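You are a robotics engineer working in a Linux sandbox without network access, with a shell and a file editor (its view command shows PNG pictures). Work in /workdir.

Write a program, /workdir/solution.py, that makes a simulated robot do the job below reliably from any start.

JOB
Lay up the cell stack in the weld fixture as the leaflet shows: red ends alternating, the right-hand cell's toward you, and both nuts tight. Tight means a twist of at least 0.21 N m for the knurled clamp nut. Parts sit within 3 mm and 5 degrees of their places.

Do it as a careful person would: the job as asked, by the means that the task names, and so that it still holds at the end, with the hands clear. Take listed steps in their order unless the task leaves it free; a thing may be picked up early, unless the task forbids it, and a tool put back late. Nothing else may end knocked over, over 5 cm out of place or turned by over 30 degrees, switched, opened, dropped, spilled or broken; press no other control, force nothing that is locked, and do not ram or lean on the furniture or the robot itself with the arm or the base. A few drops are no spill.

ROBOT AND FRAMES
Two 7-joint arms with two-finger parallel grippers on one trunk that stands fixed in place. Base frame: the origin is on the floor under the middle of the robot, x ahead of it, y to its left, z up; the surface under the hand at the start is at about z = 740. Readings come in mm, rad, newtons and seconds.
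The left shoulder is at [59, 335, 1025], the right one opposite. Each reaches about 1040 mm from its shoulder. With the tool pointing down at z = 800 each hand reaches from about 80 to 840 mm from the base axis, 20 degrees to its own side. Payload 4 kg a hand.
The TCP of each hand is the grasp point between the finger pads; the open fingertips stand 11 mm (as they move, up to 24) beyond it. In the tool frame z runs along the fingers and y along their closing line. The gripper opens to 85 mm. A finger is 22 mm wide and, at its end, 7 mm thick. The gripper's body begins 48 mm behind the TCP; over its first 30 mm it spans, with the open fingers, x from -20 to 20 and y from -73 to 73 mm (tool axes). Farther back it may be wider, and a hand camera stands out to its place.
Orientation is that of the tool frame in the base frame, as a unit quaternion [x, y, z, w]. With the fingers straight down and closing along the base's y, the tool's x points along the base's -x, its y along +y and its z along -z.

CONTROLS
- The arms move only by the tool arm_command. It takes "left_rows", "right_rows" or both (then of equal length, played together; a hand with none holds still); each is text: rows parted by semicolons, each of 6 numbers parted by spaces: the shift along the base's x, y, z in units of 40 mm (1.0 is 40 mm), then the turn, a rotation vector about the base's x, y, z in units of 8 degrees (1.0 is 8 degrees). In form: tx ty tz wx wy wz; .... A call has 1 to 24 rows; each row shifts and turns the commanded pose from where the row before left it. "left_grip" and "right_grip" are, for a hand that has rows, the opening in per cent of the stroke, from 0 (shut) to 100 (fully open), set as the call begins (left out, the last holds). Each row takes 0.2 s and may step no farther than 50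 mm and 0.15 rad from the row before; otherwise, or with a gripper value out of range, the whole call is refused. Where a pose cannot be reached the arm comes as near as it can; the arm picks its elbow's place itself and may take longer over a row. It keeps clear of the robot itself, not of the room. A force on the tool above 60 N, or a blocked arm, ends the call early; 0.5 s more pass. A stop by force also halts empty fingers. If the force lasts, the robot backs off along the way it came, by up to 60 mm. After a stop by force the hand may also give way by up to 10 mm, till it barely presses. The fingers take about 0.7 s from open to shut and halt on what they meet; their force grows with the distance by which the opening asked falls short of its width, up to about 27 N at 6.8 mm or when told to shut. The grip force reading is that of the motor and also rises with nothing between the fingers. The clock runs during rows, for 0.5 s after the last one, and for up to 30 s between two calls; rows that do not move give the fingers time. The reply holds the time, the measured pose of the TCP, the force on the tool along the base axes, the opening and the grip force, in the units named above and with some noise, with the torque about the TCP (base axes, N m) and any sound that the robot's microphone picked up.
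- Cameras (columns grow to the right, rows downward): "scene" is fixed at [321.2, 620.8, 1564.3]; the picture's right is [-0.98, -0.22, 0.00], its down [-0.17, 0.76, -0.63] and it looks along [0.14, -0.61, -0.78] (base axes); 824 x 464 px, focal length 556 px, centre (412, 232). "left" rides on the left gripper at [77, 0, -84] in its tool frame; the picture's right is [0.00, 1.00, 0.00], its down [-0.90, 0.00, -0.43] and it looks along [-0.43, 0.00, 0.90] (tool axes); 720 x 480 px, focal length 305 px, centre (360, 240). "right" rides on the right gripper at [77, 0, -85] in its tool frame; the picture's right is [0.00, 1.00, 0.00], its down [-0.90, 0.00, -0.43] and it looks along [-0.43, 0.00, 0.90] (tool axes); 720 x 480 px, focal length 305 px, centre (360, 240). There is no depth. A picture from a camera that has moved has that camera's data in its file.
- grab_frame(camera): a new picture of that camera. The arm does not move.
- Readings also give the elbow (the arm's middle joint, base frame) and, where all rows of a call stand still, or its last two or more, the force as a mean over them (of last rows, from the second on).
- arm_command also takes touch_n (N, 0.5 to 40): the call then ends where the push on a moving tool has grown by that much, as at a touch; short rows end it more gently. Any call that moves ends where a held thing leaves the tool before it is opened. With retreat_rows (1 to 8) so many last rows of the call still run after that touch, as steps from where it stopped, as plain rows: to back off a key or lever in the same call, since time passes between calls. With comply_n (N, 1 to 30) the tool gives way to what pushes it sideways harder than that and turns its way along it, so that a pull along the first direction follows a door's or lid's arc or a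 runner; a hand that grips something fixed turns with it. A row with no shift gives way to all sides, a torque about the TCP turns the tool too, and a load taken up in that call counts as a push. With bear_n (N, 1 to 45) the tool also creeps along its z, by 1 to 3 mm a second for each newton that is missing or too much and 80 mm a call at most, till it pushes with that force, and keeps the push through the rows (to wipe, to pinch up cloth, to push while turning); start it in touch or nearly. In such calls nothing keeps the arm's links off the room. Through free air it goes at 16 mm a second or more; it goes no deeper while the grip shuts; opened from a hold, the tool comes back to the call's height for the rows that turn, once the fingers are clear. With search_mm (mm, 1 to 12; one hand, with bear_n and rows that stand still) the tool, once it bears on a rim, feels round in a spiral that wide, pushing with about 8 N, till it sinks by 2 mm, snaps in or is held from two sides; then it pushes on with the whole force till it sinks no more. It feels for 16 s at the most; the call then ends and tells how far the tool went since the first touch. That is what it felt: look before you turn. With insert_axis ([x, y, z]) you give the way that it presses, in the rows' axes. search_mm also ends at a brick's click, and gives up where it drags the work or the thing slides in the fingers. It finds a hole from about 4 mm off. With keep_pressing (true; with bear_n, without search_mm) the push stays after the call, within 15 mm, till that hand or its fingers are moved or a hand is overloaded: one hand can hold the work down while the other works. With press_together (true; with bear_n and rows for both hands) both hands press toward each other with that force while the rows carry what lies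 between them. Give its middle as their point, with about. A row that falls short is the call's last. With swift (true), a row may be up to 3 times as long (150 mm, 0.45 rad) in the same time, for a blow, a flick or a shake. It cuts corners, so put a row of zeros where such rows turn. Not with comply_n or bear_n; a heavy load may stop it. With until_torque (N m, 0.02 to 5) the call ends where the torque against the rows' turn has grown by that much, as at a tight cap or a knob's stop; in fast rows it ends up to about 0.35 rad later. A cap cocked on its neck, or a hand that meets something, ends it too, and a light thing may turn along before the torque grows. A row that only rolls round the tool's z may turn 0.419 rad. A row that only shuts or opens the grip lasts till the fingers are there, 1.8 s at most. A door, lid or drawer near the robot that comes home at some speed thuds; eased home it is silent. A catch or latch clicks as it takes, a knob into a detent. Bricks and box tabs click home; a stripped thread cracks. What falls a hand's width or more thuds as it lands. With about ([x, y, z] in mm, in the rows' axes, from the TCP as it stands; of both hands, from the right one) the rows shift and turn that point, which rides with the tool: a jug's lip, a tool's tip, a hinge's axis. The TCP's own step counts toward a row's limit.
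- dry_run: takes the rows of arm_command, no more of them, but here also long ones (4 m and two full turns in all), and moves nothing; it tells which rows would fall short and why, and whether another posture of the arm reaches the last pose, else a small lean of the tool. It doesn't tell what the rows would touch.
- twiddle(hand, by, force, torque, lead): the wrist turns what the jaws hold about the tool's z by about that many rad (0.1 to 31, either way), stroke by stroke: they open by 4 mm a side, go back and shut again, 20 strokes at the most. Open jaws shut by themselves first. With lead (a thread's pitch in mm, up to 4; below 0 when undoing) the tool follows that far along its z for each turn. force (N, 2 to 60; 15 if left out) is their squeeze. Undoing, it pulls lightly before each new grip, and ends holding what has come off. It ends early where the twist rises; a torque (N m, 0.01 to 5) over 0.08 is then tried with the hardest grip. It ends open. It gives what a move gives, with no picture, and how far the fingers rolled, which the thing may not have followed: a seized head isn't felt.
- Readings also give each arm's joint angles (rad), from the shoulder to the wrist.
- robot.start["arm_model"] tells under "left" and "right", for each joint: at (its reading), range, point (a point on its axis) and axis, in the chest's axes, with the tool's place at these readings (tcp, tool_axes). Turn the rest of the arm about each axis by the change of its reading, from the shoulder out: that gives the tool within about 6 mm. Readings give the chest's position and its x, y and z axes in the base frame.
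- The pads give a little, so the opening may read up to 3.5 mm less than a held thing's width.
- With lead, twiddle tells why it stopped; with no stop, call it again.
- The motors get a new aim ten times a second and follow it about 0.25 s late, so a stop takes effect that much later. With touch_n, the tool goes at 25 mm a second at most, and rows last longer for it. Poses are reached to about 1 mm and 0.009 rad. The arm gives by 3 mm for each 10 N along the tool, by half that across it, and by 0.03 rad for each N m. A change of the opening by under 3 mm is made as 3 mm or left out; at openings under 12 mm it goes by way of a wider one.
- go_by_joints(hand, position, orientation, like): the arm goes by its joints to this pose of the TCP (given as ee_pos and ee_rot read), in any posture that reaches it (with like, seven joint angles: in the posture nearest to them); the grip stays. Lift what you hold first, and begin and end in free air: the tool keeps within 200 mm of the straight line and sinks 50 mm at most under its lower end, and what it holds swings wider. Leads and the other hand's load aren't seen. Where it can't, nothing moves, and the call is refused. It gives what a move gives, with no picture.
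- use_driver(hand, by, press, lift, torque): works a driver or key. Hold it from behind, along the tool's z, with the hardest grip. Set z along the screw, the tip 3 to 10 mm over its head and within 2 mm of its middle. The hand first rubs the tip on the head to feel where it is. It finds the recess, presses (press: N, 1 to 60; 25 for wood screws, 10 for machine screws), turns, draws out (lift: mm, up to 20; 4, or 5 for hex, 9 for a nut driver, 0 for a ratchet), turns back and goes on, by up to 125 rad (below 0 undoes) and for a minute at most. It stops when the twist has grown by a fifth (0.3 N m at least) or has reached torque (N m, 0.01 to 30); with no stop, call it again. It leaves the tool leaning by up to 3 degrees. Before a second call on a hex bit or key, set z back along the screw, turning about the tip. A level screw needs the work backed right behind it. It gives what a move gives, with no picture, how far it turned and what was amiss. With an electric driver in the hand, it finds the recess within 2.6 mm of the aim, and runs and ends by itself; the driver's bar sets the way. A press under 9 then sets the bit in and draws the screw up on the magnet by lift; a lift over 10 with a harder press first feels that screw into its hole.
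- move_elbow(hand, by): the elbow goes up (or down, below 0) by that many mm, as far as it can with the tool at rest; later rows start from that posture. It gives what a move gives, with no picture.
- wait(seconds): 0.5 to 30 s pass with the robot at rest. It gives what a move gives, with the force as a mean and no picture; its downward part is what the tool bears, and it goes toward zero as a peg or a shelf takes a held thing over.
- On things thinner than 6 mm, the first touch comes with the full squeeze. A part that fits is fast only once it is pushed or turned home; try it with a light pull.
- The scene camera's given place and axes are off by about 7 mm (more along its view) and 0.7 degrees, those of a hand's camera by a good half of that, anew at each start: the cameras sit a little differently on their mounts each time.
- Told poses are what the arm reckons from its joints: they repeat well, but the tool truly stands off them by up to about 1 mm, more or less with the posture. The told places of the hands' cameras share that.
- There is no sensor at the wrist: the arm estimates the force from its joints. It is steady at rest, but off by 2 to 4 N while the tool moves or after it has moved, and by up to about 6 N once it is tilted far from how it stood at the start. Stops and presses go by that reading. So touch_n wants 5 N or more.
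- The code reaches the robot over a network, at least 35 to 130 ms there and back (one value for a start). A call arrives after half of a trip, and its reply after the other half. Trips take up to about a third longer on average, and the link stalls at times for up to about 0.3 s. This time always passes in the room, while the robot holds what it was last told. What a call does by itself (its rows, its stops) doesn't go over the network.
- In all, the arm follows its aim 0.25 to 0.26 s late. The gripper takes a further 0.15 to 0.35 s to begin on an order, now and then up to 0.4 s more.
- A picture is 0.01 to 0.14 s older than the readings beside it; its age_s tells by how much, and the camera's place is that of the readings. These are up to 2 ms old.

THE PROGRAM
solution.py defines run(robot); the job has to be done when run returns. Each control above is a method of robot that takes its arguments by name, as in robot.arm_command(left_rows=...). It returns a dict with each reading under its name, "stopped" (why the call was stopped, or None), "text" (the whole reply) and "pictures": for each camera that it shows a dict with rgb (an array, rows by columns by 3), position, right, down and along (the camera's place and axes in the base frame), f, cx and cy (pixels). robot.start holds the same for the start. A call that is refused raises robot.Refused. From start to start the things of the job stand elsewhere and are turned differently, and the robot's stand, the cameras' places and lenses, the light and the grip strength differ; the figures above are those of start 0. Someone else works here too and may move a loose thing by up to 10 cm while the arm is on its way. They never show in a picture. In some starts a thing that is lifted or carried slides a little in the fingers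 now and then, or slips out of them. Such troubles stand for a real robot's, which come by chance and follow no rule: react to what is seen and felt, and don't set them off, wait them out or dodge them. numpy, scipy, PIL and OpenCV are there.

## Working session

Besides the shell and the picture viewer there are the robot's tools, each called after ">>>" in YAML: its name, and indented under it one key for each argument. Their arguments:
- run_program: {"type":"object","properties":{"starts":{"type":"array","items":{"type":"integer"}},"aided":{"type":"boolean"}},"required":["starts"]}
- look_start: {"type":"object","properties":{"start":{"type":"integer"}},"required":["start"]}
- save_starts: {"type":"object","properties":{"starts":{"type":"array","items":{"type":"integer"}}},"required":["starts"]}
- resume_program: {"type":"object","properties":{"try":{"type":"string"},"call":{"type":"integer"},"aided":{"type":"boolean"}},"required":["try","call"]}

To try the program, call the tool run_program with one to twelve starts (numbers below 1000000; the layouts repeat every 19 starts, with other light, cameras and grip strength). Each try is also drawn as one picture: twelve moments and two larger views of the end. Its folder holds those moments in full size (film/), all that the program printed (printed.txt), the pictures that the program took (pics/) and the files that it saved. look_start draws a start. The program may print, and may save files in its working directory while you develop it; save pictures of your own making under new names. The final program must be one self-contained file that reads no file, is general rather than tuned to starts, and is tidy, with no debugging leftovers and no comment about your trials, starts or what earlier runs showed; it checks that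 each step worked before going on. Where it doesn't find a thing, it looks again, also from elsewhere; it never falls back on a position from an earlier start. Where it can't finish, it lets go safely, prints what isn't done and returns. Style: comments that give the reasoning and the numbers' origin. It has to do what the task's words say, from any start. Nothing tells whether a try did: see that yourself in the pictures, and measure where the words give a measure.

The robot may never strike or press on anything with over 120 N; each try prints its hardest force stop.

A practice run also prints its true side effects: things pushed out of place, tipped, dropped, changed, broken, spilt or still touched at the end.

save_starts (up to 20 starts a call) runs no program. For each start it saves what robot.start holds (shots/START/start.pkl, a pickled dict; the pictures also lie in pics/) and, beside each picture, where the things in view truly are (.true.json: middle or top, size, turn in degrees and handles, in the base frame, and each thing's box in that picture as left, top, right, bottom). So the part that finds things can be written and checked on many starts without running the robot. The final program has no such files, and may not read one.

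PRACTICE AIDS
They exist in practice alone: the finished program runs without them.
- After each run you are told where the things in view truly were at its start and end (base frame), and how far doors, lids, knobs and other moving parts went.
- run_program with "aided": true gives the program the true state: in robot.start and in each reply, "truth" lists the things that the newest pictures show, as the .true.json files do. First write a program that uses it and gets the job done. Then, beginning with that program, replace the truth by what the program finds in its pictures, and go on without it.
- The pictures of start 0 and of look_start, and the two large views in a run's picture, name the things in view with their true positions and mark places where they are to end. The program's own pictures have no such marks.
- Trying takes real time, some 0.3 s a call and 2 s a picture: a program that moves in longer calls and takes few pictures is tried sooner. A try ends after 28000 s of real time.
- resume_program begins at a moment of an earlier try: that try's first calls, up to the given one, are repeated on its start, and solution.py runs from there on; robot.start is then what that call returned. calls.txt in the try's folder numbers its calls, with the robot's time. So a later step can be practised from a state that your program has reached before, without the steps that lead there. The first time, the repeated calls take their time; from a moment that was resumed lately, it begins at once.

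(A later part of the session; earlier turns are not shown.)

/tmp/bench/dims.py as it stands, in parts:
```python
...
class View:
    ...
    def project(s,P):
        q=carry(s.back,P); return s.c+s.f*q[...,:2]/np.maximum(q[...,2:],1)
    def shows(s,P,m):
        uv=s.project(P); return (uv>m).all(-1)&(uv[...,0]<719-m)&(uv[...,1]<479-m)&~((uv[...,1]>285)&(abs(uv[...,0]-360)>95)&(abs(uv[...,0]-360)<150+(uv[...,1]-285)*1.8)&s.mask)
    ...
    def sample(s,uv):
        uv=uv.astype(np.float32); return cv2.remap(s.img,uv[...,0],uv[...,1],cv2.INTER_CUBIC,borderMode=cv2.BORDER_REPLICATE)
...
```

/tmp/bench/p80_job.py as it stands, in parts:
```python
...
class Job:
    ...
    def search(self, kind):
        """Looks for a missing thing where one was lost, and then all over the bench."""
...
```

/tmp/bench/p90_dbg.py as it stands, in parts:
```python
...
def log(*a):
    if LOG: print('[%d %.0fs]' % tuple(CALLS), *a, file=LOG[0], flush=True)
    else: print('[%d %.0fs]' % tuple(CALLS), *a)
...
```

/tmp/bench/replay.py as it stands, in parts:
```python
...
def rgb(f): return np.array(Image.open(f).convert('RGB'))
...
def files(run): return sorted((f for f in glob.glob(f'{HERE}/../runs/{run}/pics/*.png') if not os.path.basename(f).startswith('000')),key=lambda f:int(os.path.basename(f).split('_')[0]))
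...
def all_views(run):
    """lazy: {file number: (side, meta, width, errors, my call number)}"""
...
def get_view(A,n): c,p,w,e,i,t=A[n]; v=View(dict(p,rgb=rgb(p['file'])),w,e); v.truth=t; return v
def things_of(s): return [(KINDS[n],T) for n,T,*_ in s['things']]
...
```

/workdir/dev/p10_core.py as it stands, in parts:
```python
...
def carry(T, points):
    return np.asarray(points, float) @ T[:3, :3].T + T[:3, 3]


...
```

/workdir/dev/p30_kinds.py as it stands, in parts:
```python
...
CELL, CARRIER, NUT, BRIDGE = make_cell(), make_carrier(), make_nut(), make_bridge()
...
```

```bash
cd /workdir/dev; cat cv.py | head -30; python3 cv.py 040_start60 2 0.9 293 354 740 682; cat p40*.py
```

```text
# python3 cv.py run cols scale call... : pictures taken at (or just before) these calls of my log
from replay import *
import sys
run=sys.argv[1]; A,S=all_views(run); ims=[]
for c in map(int,sys.argv[4:]):
    n=max(k for k in A if A[k][4]<=c); v=get_view(A,n); im=np.ascontiguousarray(np.clip(v.image,0,255).astype(np.uint8)[::-1,::-1]); cv2.putText(im,'%d %s'%(A[n][4],A[n][0]),(5,20),0,.7,(255,255,0),2); ims.append(im)
save('../v/m.png',grid(ims,int(sys.argv[2]),float(sys.argv[3])))


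# ---------------------------------------------------------------- pictures

BENCH_Z = 740.0

# The hand camera in the tool frame, as the task gives it.
MOUNT = pose((76.85, 0, -84.55), pitch=-25.48) @ pose(yaw=90)

# Ranges of log(red / green), log(blue / green) and log(brightest / 128), taken from samples
# of each material in pictures whose light is evened out on the green bench mat.
COLOURS = {'bench': ((-0.45, -0.12), (-0.33, -0.04), (-0.8, 0.5)),
           'slate': ((-0.55, -0.05), (0.0, 0.45), (-0.8, 0.8)),
           'cream': ((-0.06, 0.2), (-0.3, 0.08), (0.05, 9)),
           'beige': ((-0.1, 0.2), (-0.36, 0.08), (-9, 9)),
           'pale': ((-0.12, 0.18), (-0.2, 0.18), (-0.2, 9)),
           'grey': ((-0.19, 0.18), (-0.18, 0.22), (-0.6, 9)),
           'blue': ((-9, -0.08), (0.1, 9), (-9, 9)),
           'dark': ((-0.15, 0.25), (-0.2, 0.28), (-9, 0.0)),
           'black': ((-0.15, 0.9), (-0.7, 0.28), (-9, -0.25)),
           'red': ((0.35, 9), (-0.2, 9), (-9, 9)),
           'orange': ((0.28, 9), (-9, -0.3), (-9, 9)),
           'yellow': ((-0.1, 0.32), (-9, -0.25), (-9, 9)),
           'brass': ((-0.08, 0.28), (-1.3, 0.0), (-0.4, 9)),
           'metal': ((-0.06, 0.85), (-1.3, 0.0), (-0.4, 9))}


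class View:
    """One picture of a hand's camera."""

    def __init__(self, picture, width, errors):
        self.f = picture['f']
        self.centre = np.array([picture['cx'], picture['cy']]) - 0.5
        self.told = pose(picture['position'])
        axes = np.transpose([picture['right'], picture['down'], picture['along']])
        self.told[:3, :3] = Rotation.from_matrix(axes).as_matrix()
        self.correct(errors)
        self.image = cv2.GaussianBlur(np.asarray(picture['rgb'], np.float32), (0, 0), 0.7)
        self.size = np.array(self.image.shape[1::-1])
        self.maps, self.burnt = {}, self.image > 248
        # The mat is the only green thing; scaling it to one value takes out exposure and cast.
        some = self.image[::4, ::4].reshape(-1, 3)
        mat = some[(some[:, 1] > 1.12 * some[:, 0]) & (some[:, 1] > 1.03 * some[:, 2]) & (some[:, 1] > 40)]
        if len(mat) > 200:
            self.image *= np.float32((100, 128, 108) / np.median(mat, 0))
        self.open = np.ones(self.image.shape[:2], np.uint8)
        for low, high in make_fingers(width).boxes:
            corners = self.project(carry(self.tool, list(itertools.product(*zip(low - 1, high + 1)))))
            cv2.fillConvexPoly(self.open, cv2.convexHull(np.round(corners).astype(np.int32)), 0)

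    def correct(self, errors):
        """Takes in what the told figures are off by: the camera on its mount (6 numbers), the
        fingers (3) and the whole arm (3)."""
        told = shifted(self.told, errors[9:12])
        self.camera, self.tool = told @ nudge(errors[:6]), told @ inv(MOUNT) @ pose(errors[6:9])
        self.back = inv(self.camera)

    def project(self, points):
        seen = carry(self.back, points)
        return self.centre + self.f * seen[..., :2] / np.maximum(seen[..., 2:], 1)

    def rays(self, pixels):
        """For each pixel, the step along its line of sight that goes 1 mm deeper into the picture."""
        return np.c_[(pixels - self.centre) / self.f, np.ones(len(pixels))] @ self.camera[:3, :3].T

    def on_plane(self, pixels, z):
        """Where the rays through these pixels meet a level plane."""
        rays = self.rays(pixels)
        return self.camera[:3, 3] + rays * (z - self.camera[2, 3]) / np.minimum(rays[:, 2:], -1e-3)

    def read(self, image, pixels, margin=0):
        """An image's values at these pixels, 0 outside of it."""
        inside = ((pixels >= margin) & (pixels <= self.size - 1 - margin)).all(-1)
        index = (np.where(inside[..., None], pixels, 0) + 0.5).astype(np.int32)
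        return image[index[..., 1], index[..., 0]] * inside

    def shows(self, points, margin=0):
        """Which points are in the picture and not behind the fingers."""
        return self.read(self.open, self.project(points), margin) > 0

    def looks_down_on(self, points, degrees):
        """Which points are seen at no more than this angle from straight above."""
        ray = self.camera[:3, 3] - points
        return ray[..., 2] > np.linalg.norm(ray, axis=-1) * math.cos(math.radians(degrees))

    def sample(self, pixels):
        pixels = pixels.astype(np.float32)
        return cv2.remap(self.image, pixels[..., 0], pixels[..., 1], cv2.INTER_CUBIC,
                         borderMode=cv2.BORDER_REPLICATE)

    def colour(self, name):
        """How well each pixel beside the fingers fits a colour, from 0 to 255; 'no red' is the
        opposite of 'red'."""
        if not self.maps:
            # Metal in glare burns out; such a channel is at least as strong as the others.
            red, green, blue = cv2.split(np.log(np.where(self.burnt, self.image.max(2, keepdims=True), self.image) + 4))
            tones = (red - green, blue - green, np.maximum(np.maximum(red, green), blue) - math.log(132))
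            for key, ranges in COLOURS.items():
                inside = [np.minimum(tone - low, high - tone) for tone, (low, high) in zip(tones, ranges)]
                self.maps[key] = np.uint8(255 * np.clip(0.5 + np.minimum.reduce(inside) / 0.08, 0, 1)) * self.open
        if name not in self.maps:
            self.maps[name] = (255 - self.maps[name[3:]]) * self.open
        return self.maps[name]


def colour_match(view, patches, places, turn):
    """How well the picture's colours fit a thing, turned by the pose `turn`, at each of these
    places: a product over its patches, in which one wrong patch leaves a quarter."""
    score = np.ones(len(places))
    for colour, points in patches:
        left = np.flatnonzero(score > 0.4)
        pixels = view.project(places[left, None] + points @ turn[:3, :3].T)
        shown = view.read(view.open, pixels)
        fitting = view.read(view.colour(colour), pixels).sum(1) / 255
        # A patch that is out of sight counts as doubtful, not as wrong.
        score[left] *= (0.004 + (fitting + 0.003) / (shown.sum(1) + 0.01)) ** 0.25
    return score


def colour_at(view, kind, T, alone=False):
    """The same at one pose; alone: whatever lies round the thing."""
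    patches = [patch for patch in kind.patches if not (alone and patch[0].startswith(('no ', 'bench')))]
    return colour_match(view, patches, T[None, :3, 3], T)[0]


def guesses(view, kind, z, yaws, most):
    """The likeliest upright poses of a thing with its foot at height z, by colour alone: each
    pixel of its first colour is taken for its first point, at each of the turns."""
    colour, anchor = kind.patches[0][0], kind.patches[0][1][0]
    radius = max(np.abs(points[:, :2]).max() for _, points in kind.patches)
    grain = 4.0 if kind.count == 1 and radius > 115 else 2.0
    rows, columns = np.nonzero(view.colour(colour) > 100)
    spots = view.on_plane(np.c_[columns, rows], z + anchor[2])
    spots = spots[view.looks_down_on(spots, 65 if grain > 2 else 52)]
    spots = spots[np.unique(np.round(spots[:, :2] / grain) @ (1, 1e4), return_index=True)[1]]
    places, scores = [], []
    for yaw in yaws:
        places.append(spots - carry(pose(yaw=yaw), anchor))
        scores.append(colour_match(view, kind.patches, places[-1], pose(yaw=yaw)))
    places, scores, turns = np.concatenate(places), np.concatenate(scores), np.repeat(yaws, len(spots))
    found = []
    while len(found) < most and scores.max(initial=0) > 0.45:
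        best = scores.argmax()
        off, turn = np.linalg.norm(places - places[best], axis=1), wrap(turns - turns[best], kind.period or 360)
        # Colours fit over a range of poses; its middle is the best guess.
        weight = np.exp((scores - scores[best]) / 0.02) * (off < 6 * grain) * (np.abs(turn) < 40)
        weight /= weight.sum()
        found.append((scores[best], pose(weight @ places, turns[best] + weight @ turn)))
        scores[off < 8 * grain] = 0
    return found
```

```bash
cd /workdir/dev; cat p60*.py
```

```text
# ---------------------------------------------------------------- what is where

def settle(views, kind, T, spread, reach, others=(), about=None):
    """Fits a thing's pose to the edges that lie within so many mm of it in some pictures. spread
    tells how far it may shift and turn in the frame `about` (its top, unless given). Gives the
    pose and, for each picture, the share of its visible edges that are met."""
    about = T @ pose((0, 0, kind.height)) if about is None else about
    rest = inv(about) @ T
    pixels = max(3.0, reach * views[-1].f / norm(about[:3, 3] - views[-1].camera[:3, 3]))
    reaches = np.geomspace(pixels, 2, 2 + int(math.log2(pixels / 1.5)))
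    x, met = fit(lambda x: [(view, kind, about @ nudge(x) @ rest, others) for view in views], spread, reaches)
    return about @ nudge(x) @ rest, np.array([m.sum() / (len(m) + 5) for m in met])


def calibrate(views, T):
    """From pictures of the fixture at about T, taken from three sides with the fingers open:
    the errors of camera and fingers, the fixture's pose, and how well the edges are met."""
    pads, unmasked = make_open_pads(), copy.copy(views[0])
    unmasked.open = np.ones_like(unmasked.open)

    def scene(x, with_pads):
        for view in (*views, unmasked):
            view.correct(np.r_[x[:9], 0, 0, 0])
        return ([(view, FIXTURE, T @ nudge(x[9:]), ()) for view in views]
                + [(unmasked, pads, unmasked.tool, ())] * with_pads)

    # The fingers are so near that they only come within reach of the fit in its second part.
    spread = (4, 4, 6, 0.5, 0.5, 0.5, 0.7, 0.7, 0.7, 6, 6, 1, 0.1, 0.1, 3)
    x, _ = fit(lambda x: scene(x, False), spread, (14, 8, 4))
    x, met = fit(lambda x: scene(x, True), spread, (6, 3, 2), x)
    return x[:9], T @ nudge(x[9:]), min(m.sum() / (len(m) + 5) for m in met)


def loose_spread(kind):
    """Tall things may lean in or on a rack; low ones lie flat."""
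    if kind.height > 50:
        return 5, 5, 4, 2.5, 1.5, 5
    return 4, 4, 1.5, 0.3, 0.3, 15 if kind.period else 1e-3


def known_spread(kind):
    """Once a thing has been measured from several sides, a single picture may move it along the
    bench but hardly up, nor pitch it."""
    return np.array(loose_spread(kind)) * (1, 1, 0.12, 1, 0.2, 1)


def best_fit(views, kind, starts, others, spread=loose_spread):
    """The best of the fits of a loose thing from some starting poses, and its score."""
    fits = [settle(views, kind, T, spread(kind), 6, others) for T in starts]
    return max(((T, met.mean()) for T, met in fits), key=lambda one: one[1])


def turned_over(kind, T, axis):
    """The pose after half a turn about one of the thing's axes, through the middle of its bulk."""
    middle = pose(solids([(kind, np.eye(4))])[0][0])
    return T @ middle @ nudge([0, 0, 0, *180 * axis]) @ inv(middle)


def edge_match(view, kind, T, others=()):
    """The share of a thing's edges that are met, with a short edge counting like a long one."""
    edges = Edges(view, kind, T, 2, others)
    return edges.met(view, T) @ edges.weights / (edges.weights.sum() + 1)


def edges_met(views, kind, T, others):
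    """The share of a thing's edge points that are met, over several pictures."""
    met = np.concatenate([Edges(view, kind, T, 2, others).met(view, T) for view in views])
    return met.sum() / (len(met) + 10)


def held_pose(view, kind, T, frame):
    """The pose of a thing between the fingers, which was at T unless it has slid. The pads leave
    it free to shift and to pitch in the x-z plane of `frame`, and a round thing to turn."""
    turn = 3 if kind in LUGS else 0.3
    about = T @ frame
    kept = settle([view], kind, T, (0.7, 0.3, 0.7, 0.2, 0.4, turn), 1.2, (), about)[0]
    fits = [(edge_match(view, kind, kept) + 0.08, kept)]

    def slide(z, pitch, spread, reach, per_mm):
        start = about @ pose((0, 0, z), pitch=pitch)
        slid = settle([view], kind, start @ inv(frame), spread, reach, (), start)[0]
        change = inv(about) @ slid @ frame
        cost = per_mm * (norm(change[:3, 3]) + 2 * norm(turn_of(change)))
        fits.append((edge_match(view, kind, slid) - cost - (change[2, 3] > 0.5), slid))

    for z in (-2, -5, -8):
        slide(z, 0, (0.7, 0.3, 3, 0.2, 1, turn), 3, 0.005)
    # A right fit meets half of the edges or more. If none does, the thing has swung far.
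    if max(score for score, _ in fits) < 0.35:
        fits.append((0.28, max(fits, key=lambda one: one[0])[1]))       # what the best of many wrong fits stays under
        for z, pitch in itertools.product((-2, -9, -16), range(-28, 29, 7)):
            slide(z, pitch, (3, 0.3, 4, 0.2, 4, turn), 5, 0.002)
    log('  held', ['%.2f' % s for s, _ in fits], show(inv(about) @ max(fits[1:], key=lambda one: one[0])[1] @ frame))  # dbg
    return max(fits, key=lambda one: one[0])[1]


def side_pose(view, kind, T, frame, fingers):
    """The same from a picture of the thing's side, in which it is found however far it has slid."""
    fits = []
    for x, z, pitch in sorted(itertools.product((0, -12, 12), (0, -10, 10), range(-30, 31, 10)), key=norm):
        start = T @ frame @ pose((x, 0, z), pitch=pitch)
        slid, (edges,) = settle([view], kind, start @ inv(frame), (6, 1, 6, 0.3, 6, 0.3), 8, fingers, start)
        fits.append((edges, slid))
        if edges > 0.5:
            break
    log('  side', ' '.join('%.2f' % s for s, _ in fits))  # dbg
    edges, slid = max(fits, key=lambda one: one[0])
    # From so far off it is only good to 2 mm, so less than that is no news.
    change = inv(T @ frame) @ slid @ frame
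    return slid if edges > 0.3 and max(norm(change[:3, 3]), norm(turn_of(change))) > 3 else T


def sightings(view, kind, others):
    """Things of a kind in one picture, as (score, pose). True ones score 0.55 to 0.8 where they
    are seen well, look-alikes up to 0.4."""
    # Between two turns that are tried, the farthest patch moves by about 6 mm.
    radius = max(np.abs(points[:, :2]).max() for _, points in kind.patches)
    yaws = np.linspace(0, kind.period, max(1, math.ceil(kind.period * radius / 340)), endpoint=False)
    foot = BENCH_Z + RACK_FLOOR * {SEPARATOR: 1, PLATE: 1, CELL: 0.6}.get(kind, 0)      # a cell may be out of its rack
    found = []
    for _, T in guesses(view, kind, foot, yaws, kind.count + 2):
        # A lug's foot is nearly square, so colours can't tell its turn.
        turns = (0, 45, 90, 135) if kind in (RED_LUG, BLACK_LUG) else (0,)
        T, edges = best_fit([view], kind, [T @ pose(yaw=turn) for turn in turns], others)
        found.append((edges * colour_at(view, kind, T), T))
    return found


class Thing:
    def __init__(self, kind, T, loose=True):
        self.kind, self.pose, self.loose = kind, T, loose
        self.views = []         # the pictures in which it was last measured closely

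    @property
    def fallen(self):
        """Whether it is loose, and neither stands on the mat nor in or on the edge of a rack."""
        return self.loose and bool(tilt_of(self.pose) > 8 or self.pose[2, 3] > BENCH_Z + RACK_FLOOR + 5)

    @property
    def middle(self):
        return carry(self.pose, (0, 0, self.kind.height / 2))

    @property
    def top(self):
        return carry(self.pose, (0, 0, self.kind.height))

    @property
    def marks(self):
        """The points at which its colours are judged."""
        return carry(self.pose, np.concatenate([points for _, points in self.kind.patches]))


class Bench:
    """All that is known to stand on the bench, and where its mat has been seen bare."""

    GRID = np.stack(np.meshgrid(np.arange(150, 1050, 4.0), np.arange(-700, 700, 4.0), [BENCH_Z], indexing='ij'), -1)

    def __init__(self):
        self.things = []
        self.lost = collections.defaultdict(list)       # for each kind, where some were missed
        self.snags = []         # tool poses at which moves began that failed
        self.bare = np.zeros(self.GRID.shape[:2], bool)

    def of(self, kind):
        return [thing for thing in self.things if thing.kind is kind]

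    def loose(self, kind):
        return [thing for thing in self.of(kind) if thing.loose]

    def forget(self, thing):
        self.things.remove(thing)
        self.lost[thing.kind].append(np.r_[thing.middle[:2], BENCH_Z])

    def stir(self, thing):
        """When a thing is moved, the pictures of it and of what has fallen against it are out of date."""
        for other in self.things:
            if other is thing or other.fallen and gap(solids([(thing.kind, thing.pose)]), solids([(other.kind, other.pose)])) < 4:
                other.views = []

    def others(self, but=None):
        return [(thing.kind, thing.pose) for thing in self.things if thing is not but]

    def firm(self, kind):
        """The things that will not have given way when one of this kind fell on them."""
        return [(thing.kind, thing.pose) for thing in self.things
                if thing.kind is not LEAFLET and not (thing.loose and thing.kind in SMALL and kind not in SMALL)]

    def snags_at(self, tool):
        """How often the fingers failed there along the same line; with the same turn and lean it counts double."""
        return sum(1 + (norm(turn_of(inv(snag) @ tool)) < 15) for snag in self.snags
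                   if norm(snag[:3, 3] - tool[:3, 3]) < 15 and abs(snag[:3, 1] @ tool[:3, 1]) > 0.8)

    def is_ours(self, points):
        """Which points are on this station's part of the bench; the next one's things are left alone."""
        return (np.abs(carry(inv(self.of(FIXTURE)[0].pose), points)[..., :2] - (25, 30)) < (300, 580)).all(-1)

    def is_bare(self, points):
        """Which of these points lie over mat that has been seen."""
        index = np.round((points[..., :2] - self.GRID[0, 0, 0, :2]) / 4).astype(int)
        index = np.clip(index, 0, np.array(self.bare.shape) - 1)
        return self.bare[index[..., 0], index[..., 1]]

    def add_rack(self, rack, views):
        """Tries a rack wherever two or more things would stand in its slots."""
        starts = [pose((*thing.pose[:2, 3], BENCH_Z), yaw_of(thing.pose)) @ pose((0, -y, 0))
                  for y, _, kind in rack.slots for thing in self.of(kind)]
        fits = []
        for n, T in enumerate(starts):
            if sum(norm(other[:3, 3] - T[:3, 3]) < 8 for other in starts[n:]) == 2:
                fits.append(settle(views, rack, T, (3, 2, 1e-3, 1e-3, 1e-3, 1), 4, self.others()))
        log('  rack', [(round(e.sum(), 1), show(inv(self.things[0].pose) @ T)) for T, e in fits])  # dbg
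        if fits:
            self.things.append(Thing(rack, max(fits, key=lambda one: one[1].sum())[0], loose=False))

    def find_leaflet(self):
        """The leaflet stands where its foot best fills the gap in the mat behind the fixture."""
        def points(xs, ys):
            return np.array(list(itertools.product(xs, ys, [0])), float)

        places = carry(self.of(FIXTURE)[0].pose, points(range(120, 340, 4), range(-150, 150, 8)))
        inside = points((6, 40), range(-205, 206, 10))
        outside = np.r_[points([-4], range(-205, 206, 10)), points(range(5, 60, 5), (-222, 222))]
        fits = []
        for yaw in np.arange(-20, 20.1, 1.5):
            shares = [self.is_bare(places[:, None] + carry(pose(yaw=yaw), some)).mean(1) for some in (outside, inside)]
            score = shares[0] - shares[1]
            fits.append((score.max(), yaw, score.argmax()))
        _, yaw, best = max(fits)
        self.things = [thing for thing in self.things if thing.kind is not LEAFLET]
        self.things.append(Thing(LEAFLET, pose(places[best], yaw), loose=False))

    def uncovered(self, view, thing):
        """Which of a thing's marks are not behind other things."""
        return ~np.any([shape.hides(carry(inv(T), view.camera[:3, 3]), carry(inv(T), thing.marks), 1.0)
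                        for shape, T in self.others(thing)], 0)

    def judges(self, view, thing):
        """Whether a picture would have to show a thing well, if it is still there."""
        return view.looks_down_on(thing.top, 40) and (view.shows(thing.marks, 5) & self.uncovered(view, thing)).mean() > 0.9

    def refit(self, views, thing, spread=loose_spread):
        """A tall thing's foot is easily taken for an edge of its rack, so upright is tried too."""
        upright = pose(thing.top - thing.kind.height * Z, yaw_of(thing.pose))
        starts = [thing.pose, upright] if tilt_of(thing.pose) > 1 else [thing.pose]
        return best_fit(views, thing.kind, starts, self.others(thing), spread)

    def check(self, views, thing, close=False):
        """Measures a thing that is within a few mm of where it was, or else forgets it. Unless the
        look is a close one, it has to be plainly gone for that: one that a fallen thing half hides
        still meets a third of its edges, an empty spot up to a fifth."""
        gone = bool(views)
        for view in views:
            T, edges = self.refit([view], thing, known_spread)
            score = edges * colour_at(view, thing.kind, T, alone=True)
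            if score > 0.3 or edges > 0.6:
                if close or norm(thing.top - carry(T, (0, 0, thing.kind.height))) > 3:
                    thing.pose = T
                return
            gone &= score < 0.12 and edges < 0.3
        if close or gone:
            log('  FORGET', thing.kind.name, show(thing.pose), round(score, 2), round(edges, 2), close)  # dbg
            self.forget(thing)

    def seated(self, thing, seat, proud):
        """Measures a thing that should be at its seat, but may stand up to so many mm proud of it.
        The job allows 3 mm and 5 degrees; a nut has to be down to within its last turn. Only the
        top is in sight, so that is what counts."""
        kind, views = thing.kind, thing.views
        spread = (2, 1.5, 3, 1, 1.5, 3 if kind.period else 1e-3) if kind is not NUT else (0.5, 0.5, 3, 0.3, 0.3, 1e-3)
        fits = [settle(views, kind, shifted(seat, z * Z), spread, 3, self.others(thing))
                for z in np.arange(0, min(proud, 30) + 1, 4)]
        T, edges = max(fits, key=lambda one: one[1].mean())
        miss = inv(seat) @ T
        score = edges.mean() * max(colour_at(view, kind, T, alone=True) for view in views)
        log('  seated', edges, round(score, 2), show(miss), np.array([f[1].mean() for f in fits]))  # dbg
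        thing.pose = T
        if score < 0.25:
            self.forget(thing)
            return False
        return norm(carry(miss, kind.height * Z)[:2]) < 2.5 and norm(turn_of(miss)) < 4.5 and miss[2, 3] < (1.2 if kind is NUT else 2.5)

    def missing(self):
        return [kind for kind in PARTS if len(self.of(kind)) < kind.count]

    def take_in(self, views):
        """Brings the record of the standing things up to date from new pictures."""
        for view in views:
            points = self.GRID[:, :, 0]
            self.bare |= ((view.read(view.colour('bench'), view.project(points)) > 127)
                          & view.looks_down_on(points, 55))
        for thing in [thing for thing in self.things if thing.loose and not thing.fallen]:
            self.check([view for view in views if self.judges(view, thing)], thing)
        known = len(self.things)
        for kind in self.missing():
            found = [one for view in views for one in sightings(view, kind, self.others())]
            for score, T in sorted(found, key=lambda one: -one[0]):
                if score > 0.48 and len(self.of(kind)) < kind.count and self.has_room(kind, T, self.others()):
                    self.things.append(Thing(kind, T))
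        # One picture leaves depth and lean rather open; several from different sides don't.
        for thing in self.things[known:]:
            some = [view for view in views if view.shows(thing.top) and view.looks_down_on(thing.top, 55)] or views
            thing.pose = self.refit(some, thing)[0]
            edges = edges_met(some, thing.kind, thing.pose, self.others(thing))
            log('  new', thing.kind.name, show(thing.pose), round(edges, 2))  # dbg
            # A nut on its head passes for an upright one, but one that is upright fits a quarter worse turned over.
            over = best_fit(some, NUT, [turned_over(NUT, thing.pose, X)], self.others(thing))[0] if thing.kind is NUT else None
            if edges < 0.35 or thing.fallen or over is not None and edges_met(some, NUT, over, self.others(thing)) > 0.92 * edges:
                self.forget(thing)

    def has_room(self, kind, T, others):
        """A new thing can't be elsewhere, nor inside a known one, nor a second sighting of one."""
        top = carry(T, (0, 0, kind.height))
        return (self.is_ours(top) and all(norm(thing.top - top) > 20 for thing in self.of(kind))
                and gap(solids([(kind, T)]), solids(others)) > -5)
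```

View /workdir/v/m.png

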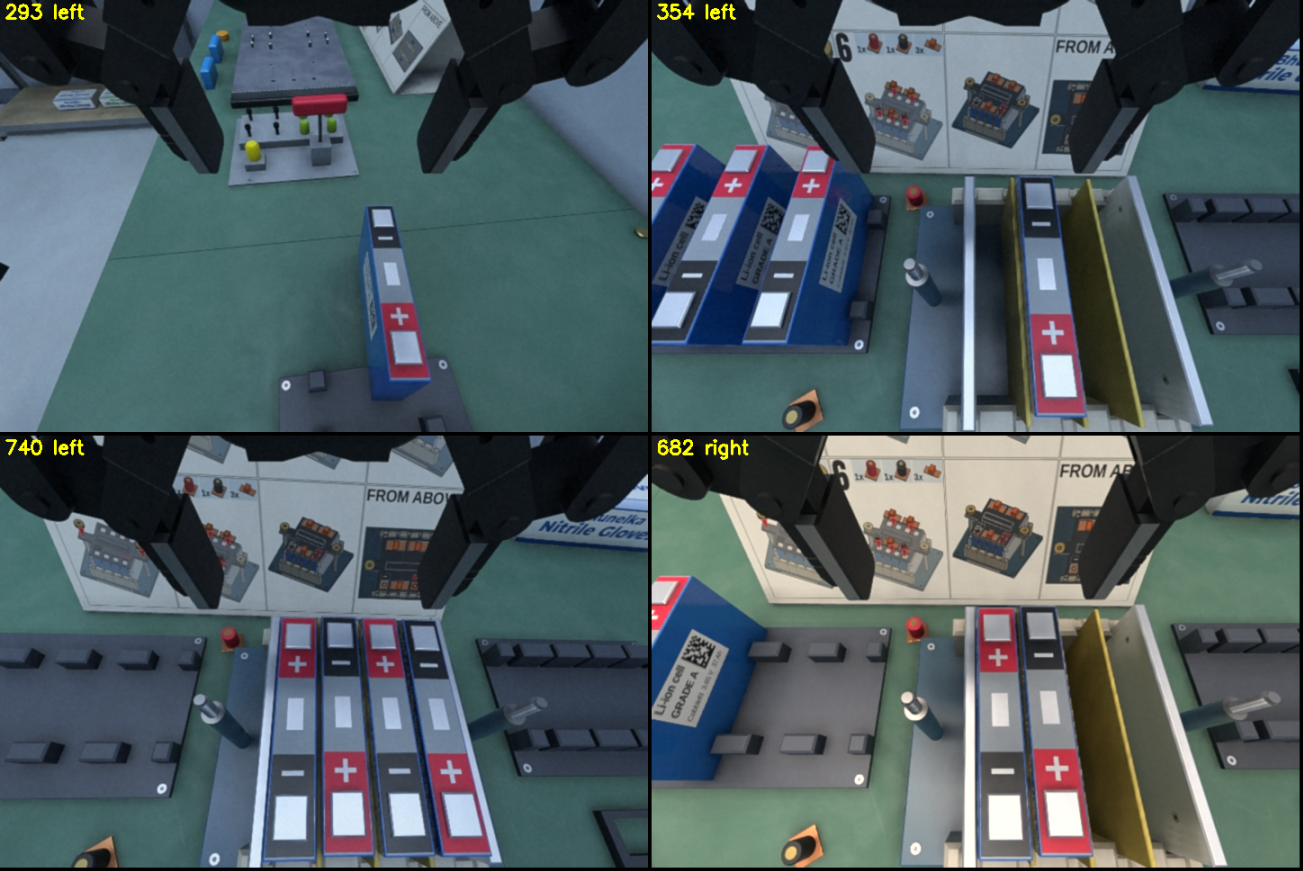

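```bash
cd /workdir/dev; cat replay.py | head -60; cat > t81.py <<'E'
from replay import *
import sys
run='040_start60'; A,S=all_views(run)
for c in (293,354,740,682,615):
    n=max(k for k in A if A[k][4]<=c); v=get_view(A,n)
    print(c,A[n][0],[type(a) for a in A[n]])
E
python3 t81.py; grep -n "CELL\b" p30_kinds.py; grep -n "def make_cell" -A28 p30_kinds.py
```

```text
# replays a recorded try offline with the program that ran it, and keeps the inputs of every fit
from lib import *
import lib,sys,io,contextlib
from PIL import Image
class End(BaseException): pass
class Replay:
    class Refused(Exception): pass
    def __init__(s,run,stop=None):
        s.dir=f'{HERE}/../runs/{run}'; s.tape=pickle.load(open(s.dir+'/tape.pkl','rb')); s.i=0; s.stop=stop
        s.files=sorted((f for f in glob.glob(s.dir+'/pics/*.png') if not os.path.basename(f).startswith('000')),key=lambda f:int(os.path.basename(f).split('_')[0])); s.k=0
        s.start=s.tape[0][2]
        for c,p in s.start['pictures'].items(): p['file']=f'{s.dir}/pics/000_{c}.png'; p['rgb']=rgb(p['file'])
    def __getattr__(s,name):
        def call(**kw):
            s.i+=1
            if s.i>=len(s.tape) or (s.stop and s.i>s.stop): raise End()
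            n,k,r=s.tape[s.i]
            if n!=name: print('DIVERGED at',s.i,n,name,file=sys.stderr); raise End()
            if isinstance(r,str): raise s.Refused(r)
            r=dict(r)
            if r.get('pictures'):
                r['pictures']={c:dict(p,rgb=rgb(s.files[s.k]),file=s.files[s.k]) for c,p in r['pictures'].items()}; s.k+=1
            return r
        return call
def rgb(f): return np.array(Image.open(f).convert('RGB'))
KINDS={k.name:k for k in (*PARTS,*RACKS,FIXTURE,LEAFLET)}
def replay(run,stop=None,current=False,quiet=True):
    ns={}; exec(compile(open(f'{HERE}/../solution.py' if current else f'{HERE}/../runs/{run}/solution.py').read(),'sol','exec'),ns); fits=[]
    V=ns['View']; i0,c0,s0=V.__init__,V.correct,ns['settle']
    def init(s,p,w,e): s.raw=({k:v for k,v in p.items() if k!='rgb'},w); i0(s,p,w,e)
    def corr(s,e): s.err=np.array(e); c0(s,e)
    def settle(views,kind,T,spread,reach,others=(),about=None,**kw):
        out=s0(views,kind,T,spread,reach,others,about,**kw); by=sys._getframe(1).f_code.co_name
        if by=='best_fit': by=sys._getframe(2).f_code.co_name; by=sys._getframe(3).f_code.co_name if by=='refit' else by
        if by not in('<genexpr>','sightings'): fits.append(dict(call=ns['CALLS'][0],by=by,views=[(*v.raw,v.err) for v in views],kind=kind.name,T=T,out=out[0],score=out[1],others=[(k.name,P) for k,P in others],about=about,spread=spread,reach=reach))
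        return out
    V.__init__,V.correct,ns['settle']=init,corr,settle
    job=ns['Job'](ns['Recorder'](Replay(run,stop)))
    with contextlib.redirect_stdout(io.StringIO() if quiet else sys.stdout):
        try: job.do()
        except End: pass
        except ns['Trouble'] as t: print('Trouble',t)
    return job,fits,ns
def fits(run):
    f=f'{HERE}/../runs/{run}/fits.pkl'
    if not os.path.exists(f): pickle.dump(replay(run)[1],open(f,'wb'))
    F=pickle.load(open(f,'rb'))
    for f in F: f['run']=run; f['kind']=KINDS.get(f['kind']); f['others']=[(KINDS[k],P) for k,P in f['others'] if k in KINDS]
    return F
def files(run): return sorted((f for f in glob.glob(f'{HERE}/../runs/{run}/pics/*.png') if not os.path.basename(f).startswith('000')),key=lambda f:int(os.path.basename(f).split('_')[0]))
def view_of(run,p,w,e): return View(dict(p,rgb=rgb(p['file'] if 'n' not in p else files(run)[p['n']-1])),w,e)
def views(f): return [view_of(f['run'],*v) for v in f['views']]
def notes(run):
    N=pickle.load(open(f'{HERE}/../runs/{run}/notes.pkl','rb'))
    for n in N: n['run']=run; n['kind']=KINDS[n['kind']]
    return N
def grid(ims,cols,scale=1):
    im=vs(*[hs(*ims[i:i+cols]) for i in range(0,len(ims),cols)])
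    return cv2.resize(im,None,fx=scale,fy=scale,interpolation=cv2.INTER_AREA) if scale!=1 else im
def all_views(run):
293 left [<class 'str'>, <class 'dict'>, <class 'float'>, <class 'numpy.ndarray'>, <class 'int'>, <class 'list'>]
354 left [<class 'str'>, <class 'dict'>, <class 'float'>, <class 'numpy.ndarray'>, <class 'int'>, <class 'list'>]
740 left [<class 'str'>, <class 'dict'>, <class 'float'>, <class 'numpy.ndarray'>, <class 'int'>, <class 'list'>]
682 right [<class 'str'>, <class 'dict'>, <class 'float'>, <class 'numpy.ndarray'>, <class 'int'>, <class 'list'>]
615 left [<class 'str'>, <class 'dict'>, <class 'float'>, <class 'numpy.ndarray'>, <class 'int'>, <class 'list'>]
233:CELL, CARRIER, NUT, BRIDGE = make_cell(), make_carrier(), make_nut(), make_bridge()
237:PARTS = (CELL, CARRIER, SEPARATOR, PLATE, BRIDGE, NUT, RED_LUG, BLACK_LUG)      # large ones first
239:         make_rack('cell rack', 80, 116, 21, [(y, 14.25, CELL) for y in range(-87, 88, 58)]))
123:def make_cell():
124-    """Its x points to the red end."""
125-    kind = Kind('cell', 4, 91, 360, 2.0, ('blue', 'pale', 'red', 'dark'))
126-    kind.mass, kind.rests = 0.72, [(0, 0), (0, 90)]
127-    kind.zones = {'blue': ((-80, -20, -5), (80, 20, 92)), 'red': ((20, -20, 85), (80, 20, 100))}
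128-    kind.block((-73.8, -13, 0), (73.8, 13, 91))
129-    kind.coat('blue', *kind.boxes[0], (X, -X, Y, -Y, -Z))
130-    kind.frame(0, 0, 91.6, 10.2, 5.1)                   # the vent
131-    for a, colour in ((1, 'red'), (-1, 'dark')):
132-        kind.frame(a * TERMINAL_X, 0, 94.2, 10, 8.6)
133-        kind.solid((a * 45, -8.6, 91), (a * 65, 8.6, 94.2))
134-        kind.edge((a * 24.15, -12, 91), (a * 24.15, 12, 91), Z, Z)
135-        kind.paint(colour, (a * 28, a * 40.5, a * 69.5), (-8, 8), 91)
136-        kind.paint('pale', (a * 51, a * 59), (-4, 4), 94.2)
137-    kind.paint('pale', (-19, -8, 8, 19), (-8, 0, 8), 91)
138-    kind.skin = [point for point in kind.skin if point[0] != 'pale']        # on its side, the lid mirrors the mat
139-    return kind
140-
141-
142-def make_carrier():
143-    kind = Kind('busbar carrier', 1, 25, 360, 2.5, ('dark', 'red'))
144-    kind.zones = {'red': ((-43, -62, 0), (-18, -30, 30))}
145-    kind.coat('dark', (-74, -66, 0), (74, 66, 8), (Z, -Z))
146-    kind.coat('dark', (-14.7, -110, 0), (14.7, 110, 8), (Z, -Z))
147-    kind.solid((-41.85, -66, 0), (41.85, 66, 8))
148-    for a, windows in ((-1, ((-1.5 * PITCH, 11.7), (0, 27.15), (1.5 * PITCH, 11.7))), (1, ((-PITCH, 27.15), (PITCH, 27.15)))):
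149-        kind.solid((a * 68.15, -66, 0), (a * 74, 66, 8))
150-        walls = [-66] + [y + b * half for y, half in windows for b in (-1, 1)] + [66]
151-        for y0, y1 in zip(walls[::2], walls[1::2]):
```

```bash
cd /workdir/dev; sed -n 60,90p replay.py; cat > t81.py <<'E'
from replay import *
import sys
run='040_start60'; A,S=all_views(run)
for c in (293,354,740,682,615):
    n=max(k for k in A if A[k][4]<=c); im=rgb(files(run)[n-1]).astype(np.float32); v=get_view(A,n)
    some=cv2.GaussianBlur(im,(0,0),.7)[::4,::4].reshape(-1,3)
    a=some[(some[:,1]>1.12*some[:,0])&(some[:,1]>1.03*some[:,2])&(some[:,1]>40)]
    b=some[(some[:,1]>1.12*some[:,0])&(some[:,1]>0.9*some[:,2])&(some[:,1]>40)]
    print(c,A[n][0],len(a),np.median(a,0),len(b),np.median(b,0),'gain',(v.image.mean((0,1))/im.mean((0,1))).round(2))
    cell=[t for t in things_of(S[max(k for k in S if k<=c+20)]) if t.kind is CELL]
    for t in cell:
        P=t.kind.patches[-1][1]; px=v.project(carry(t.pose,P))
        if v.shows(carry(t.pose,P)).all():
            s=v.sample(px[None])[0]; l=np.log(s+4); print('   ',np.median(s,0).round(),np.median(l[:,0]-l[:,1]).round(2),np.median(l[:,2]-l[:,1]).round(2))
E
python3 t81.py
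```

```text
def all_views(run):
    """lazy: {file number: (side, meta, width, errors, my call number)}"""
    tape=pickle.load(open(f'{HERE}/../runs/{run}/tape.pkl','rb')); S=pickle.load(open(f'{HERE}/../runs/{run}/snaps.pkl','rb'))
    s=S[max(S)]; err=dict(zip(('right','left'),[h[0] for h in s['hands']])); fs=files(run); out={}; k=0; w={'left':85,'right':85}
    n=sum(1 for t in tape[1:] if isinstance(t[2],dict) and t[2].get('pictures')); k=len(fs)-n
    for i,(name,kw,r) in enumerate(tape):
        if not isinstance(r,dict): continue
        for c in w: w[c]=r.get(c+'_width',w[c])
        if i and r.get('pictures'):
            for c,p in r['pictures'].items():
                if c!='scene': out[int(os.path.basename(fs[k]).split('_')[0])]=(c,dict(p,file=fs[k]),w[c],err[c],i,r.get('truth'))
                k+=1
    return out,S
def get_view(A,n): c,p,w,e,i,t=A[n]; v=View(dict(p,rgb=rgb(p['file'])),w,e); v.truth=t; return v
def things_of(s): return [(KINDS[n],T) for n,T,*_ in s['things']]
def triangulate(views,pixels):
    M=np.zeros((3,3)); b=np.zeros(3)
    for v,p in zip(views,pixels):
        d=unit(v.camera[:3,:3]@np.r_[(np.array(p)-v.centre)/v.f,1]); P=np.eye(3)-np.outer(d,d); M+=P; b+=P@v.camera[:3,3]
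    return np.linalg.solve(M,b)
def ortho(v,T,z,xr,yr,s=4):
    """top view of the plane z in frame T; x up, y left"""
    xs=np.arange(xr[1],xr[0],-1/s); ys=np.arange(yr[1],yr[0],-1/s); P=np.stack(np.meshgrid(xs,ys,[z],indexing='ij'),-1)[:,:,0]
    im=np.clip(v.sample(v.project(carry(T,P))),0,255).astype(np.uint8).copy()
    for x in range(int(xr[0])//20*20+20,int(xr[1]),20): r=int((xr[1]-x)*s); cv2.line(im,(0,r),(8,r),(255,255,0)); cv2.putText(im,str(x),(10,r+4),0,.4,(255,255,0))
    for y in range(int(yr[0])//20*20+20,int(yr[1]),20): c=int((yr[1]-y)*s); cv2.line(im,(c,0),(c,8),(255,255,0)); cv2.putText(im,str(y),(c-10,20),0,.4,(255,255,0))
    return im
293 left 111 [60.28 90.35 87.22] 10230 [64.64 97.33 97.32] gain [1.27 1.27 1.28]Traceback (most recent call last):
  File "/workdir/dev/t81.py", line 10, in <module>
    cell=[t for t in things_of(S[max(k for k in S if k<=c+20)]) if t.kind is CELL]
                                                                   ^^^^^^
AttributeError: 'tuple' object has no attribute 'kind'
```

```bash
cd /workdir/dev; cat > t81.py <<'E'
from replay import *
import sys,re
seen={}
for d in sorted(glob.glob('../runs/*'))+sorted(glob.glob('../shots/*')):
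    s=int(re.findall(r'\d+',d)[-1])
    for c in ('left','right'):
        f=glob.glob(f'{d}/pics/000_{c}.png')
        if f and (s,c) not in seen and not re.search('0(37|38|39)_',d):
            some=cv2.GaussianBlur(rgb(f[0]).astype(np.float32),(0,0),.7)[::4,::4].reshape(-1,3)
            a=some[(some[:,1]>1.12*some[:,0])&(some[:,1]>1.03*some[:,2])&(some[:,1]>40)]
            r,g,b=np.log(some+4).T
            m=some[(2*g-r-b>0.25)&(some[:,1]>40)]
            ma,mb=np.median(a,0),np.median(m,0)
            seen[s,c]=(len(a),len(m),mb[1],mb[1]/mb[0],mb[1]/mb[2],ma[1]/ma[0],ma[1]/ma[2])
rows=sorted(seen.items(),key=lambda kv:kv[1][4])
for k,v in rows[:8]+rows[-8:]: print(k,np.round(v,2))
print(len(rows)); V=np.array([v for k,v in rows]); print(np.percentile(V,[0,5,50,95,100],axis=0).round(2))
prod=V[:,3]*V[:,4]; print(np.percentile(prod,[0,5,50,95,100]).round(2))
E
python3 t81.py
```

```text
(103, 'left') [ 115.   8502.    113.97    1.48    1.      1.28    1.18]
(60, 'left') [ 189.   9543.    104.23    1.5     1.      1.38    1.11]
(111, 'right') [ 325.   9645.    171.02    1.5     1.01    1.46    1.04]
(103, 'right') [ 400.   5663.    115.53    1.44    1.01    1.41    1.04]
(112, 'left') [5385.   9648.    164.07    1.47    1.03    1.49    1.04]
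(111, 'left') [7383.   9337.    154.81    1.41    1.04    1.43    1.04]
(64, 'left') [6892.   8233.    161.33    1.44    1.04    1.44    1.04]
(14, 'left') [6758.   8146.    110.22    1.42    1.04    1.43    1.05]
(15, 'right') [ 9838.   10640.     137.26     1.37     1.19     1.37     1.19]
(62, 'right') [9108.   9934.    126.53    1.29    1.19    1.29    1.19]
(15, 'left') [10399.   10444.     105.48     1.31     1.19     1.31     1.19]
(8, 'right') [5203.   5646.    129.65    1.27    1.2     1.27    1.2 ]
(62, 'left') [10979.   11106.     111.84     1.29     1.21     1.3      1.21]
(40, 'left') [6342.   6890.    143.81    1.26    1.21    1.27    1.21]
(6, 'left') [ 9658.   10304.     128.87     1.31     1.22     1.32     1.22]
(53, 'right') [2326.   8137.    132.89    1.12    1.26    1.14    1.26]
154
[[  115.    3152.      89.71     1.12     1.       1.14     1.04]
 [ 4127.7   6074.45   100.47     1.29     1.05     1.29     1.05]
 [ 7836.    8575.     123.68     1.36     1.11     1.37     1.11]
 [10474.95 10963.25   152.02     1.44     1.18     1.44     1.19]
 [11536.   12162.     171.02     1.5      1.26     1.49     1.26]]
[1.38 1.44 1.51 1.58 1.63]
```

```bash
cd /workdir/dev; cat > t82.py <<'E'
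from replay import *
import sys
for run in sys.argv[1:]:
    A,S=all_views(run); R={'left':[],'right':[]}
    for n in sorted(A):
        im=rgb(A[n][1]['file']).astype(np.float32)
        some=cv2.GaussianBlur(im,(0,0),.7)[::4,::4].reshape(-1,3)
        old=some[(some[:,1]>1.12*some[:,0])&(some[:,1]>1.03*some[:,2])&(some[:,1]>40)]
        r,g,b=np.log(some+1).T
        m=some[(np.abs(2*g-r-b-0.41)<0.17)&(np.abs(g-b-0.11)<0.22)&(some[:,1]>40)]
        mo,mm=(np.median(x,0) if len(x) else np.ones(3) for x in (old,m))
        R[A[n][0]].append((len(m),mm[1],mm[1]/mm[0],mm[1]/mm[2],len(old),mo[1],mo[1]/mo[0],mo[1]/mo[2]))
    for c in R:
        print(run,c,len(R[c])); print(np.percentile(R[c],[0,10,50,90,100],axis=0).round(2))
E
python3 - <<'E'
import numpy as np
E
sed -i '1a np.set_printoptions(suppress=True,linewidth=150)' t82.py; python3 t82.py 040_start60 040_start62 040_start64
```

```text
040_start60 left 122
[[ 1424.      82.78     1.48     1.      37.      56.01     1.16     1.03]
 [ 4674.8     91.11     1.49     1.      67.6     76.24     1.3      1.03]
 [ 7771.     100.47     1.52     1.     137.      93.42     1.49     1.04]
 [10990.7    110.54     1.53     1.01   232.6    105.64     1.56     1.1 ]
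 [13947.     113.8      1.55     1.01   497.     112.98     1.59     1.71]]
040_start60 right 227
[[ 1477.      93.85     1.28     1.08  1205.      97.36     1.32     1.08]
 [ 3966.6    110.45     1.36     1.08  3813.6    111.04     1.36     1.08]
 [ 5383.     120.73     1.38     1.09  5253.     120.95     1.38     1.09]
 [ 8867.2    128.78     1.39     1.09  8671.4    128.89     1.39     1.09]
 [14851.     138.6      1.41     1.1  15055.     138.88     1.42     1.1 ]]
040_start62 left 41
[[ 5822.      95.88     1.27     1.2   5772.      95.94     1.27     1.2 ]
 [ 6632.     101.58     1.28     1.21  6614.     101.57     1.28     1.21]
 [ 9384.     105.5      1.31     1.22  9413.     105.52     1.31     1.22]
 [11070.     114.48     1.32     1.22 11012.     114.54     1.32     1.22]
 [12826.     118.69     1.33     1.22 12826.     118.69     1.33     1.22]]
040_start62 right 119
[[ 3257.      90.71     1.22     1.11  3252.      89.23     1.22     1.11]
 [ 4095.4    109.58     1.27     1.18  4130.     109.52     1.27     1.18]
 [ 6661.     118.82     1.29     1.19  6662.     118.43     1.29     1.19]
 [10053.8    126.45     1.3      1.2  10072.8    126.46     1.3      1.2 ]
 [15618.     132.18     1.32     1.2  15636.     132.55     1.32     1.2 ]]
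040_start64 left 70
[[ 4362.     138.25     1.42     1.03  2634.     138.07     1.43     1.04]
 [ 5414.3    140.9      1.45     1.04  4701.9    144.68     1.45     1.04]
 [ 6913.5    157.71     1.46     1.04  5707.5    157.6      1.46     1.04]
 [11515.9    169.91     1.47     1.04  9249.3    169.52     1.47     1.05]
 [16153.     178.14     1.48     1.05 14326.     178.76     1.49     1.05]]
040_start64 right 133
[[ 3096.     108.25     1.29     1.03  2196.     108.72     1.41     1.04]
 [ 3906.6    120.32     1.43     1.03  2903.8    122.21     1.44     1.04]
 [ 6302.     132.61     1.45     1.04  4672.     133.16     1.46     1.04]
 [ 9503.4    144.35     1.47     1.05  7272.8    145.69     1.47     1.05]
 [15331.     171.54     1.48     1.06 10390.     173.24     1.48     1.05]]
```

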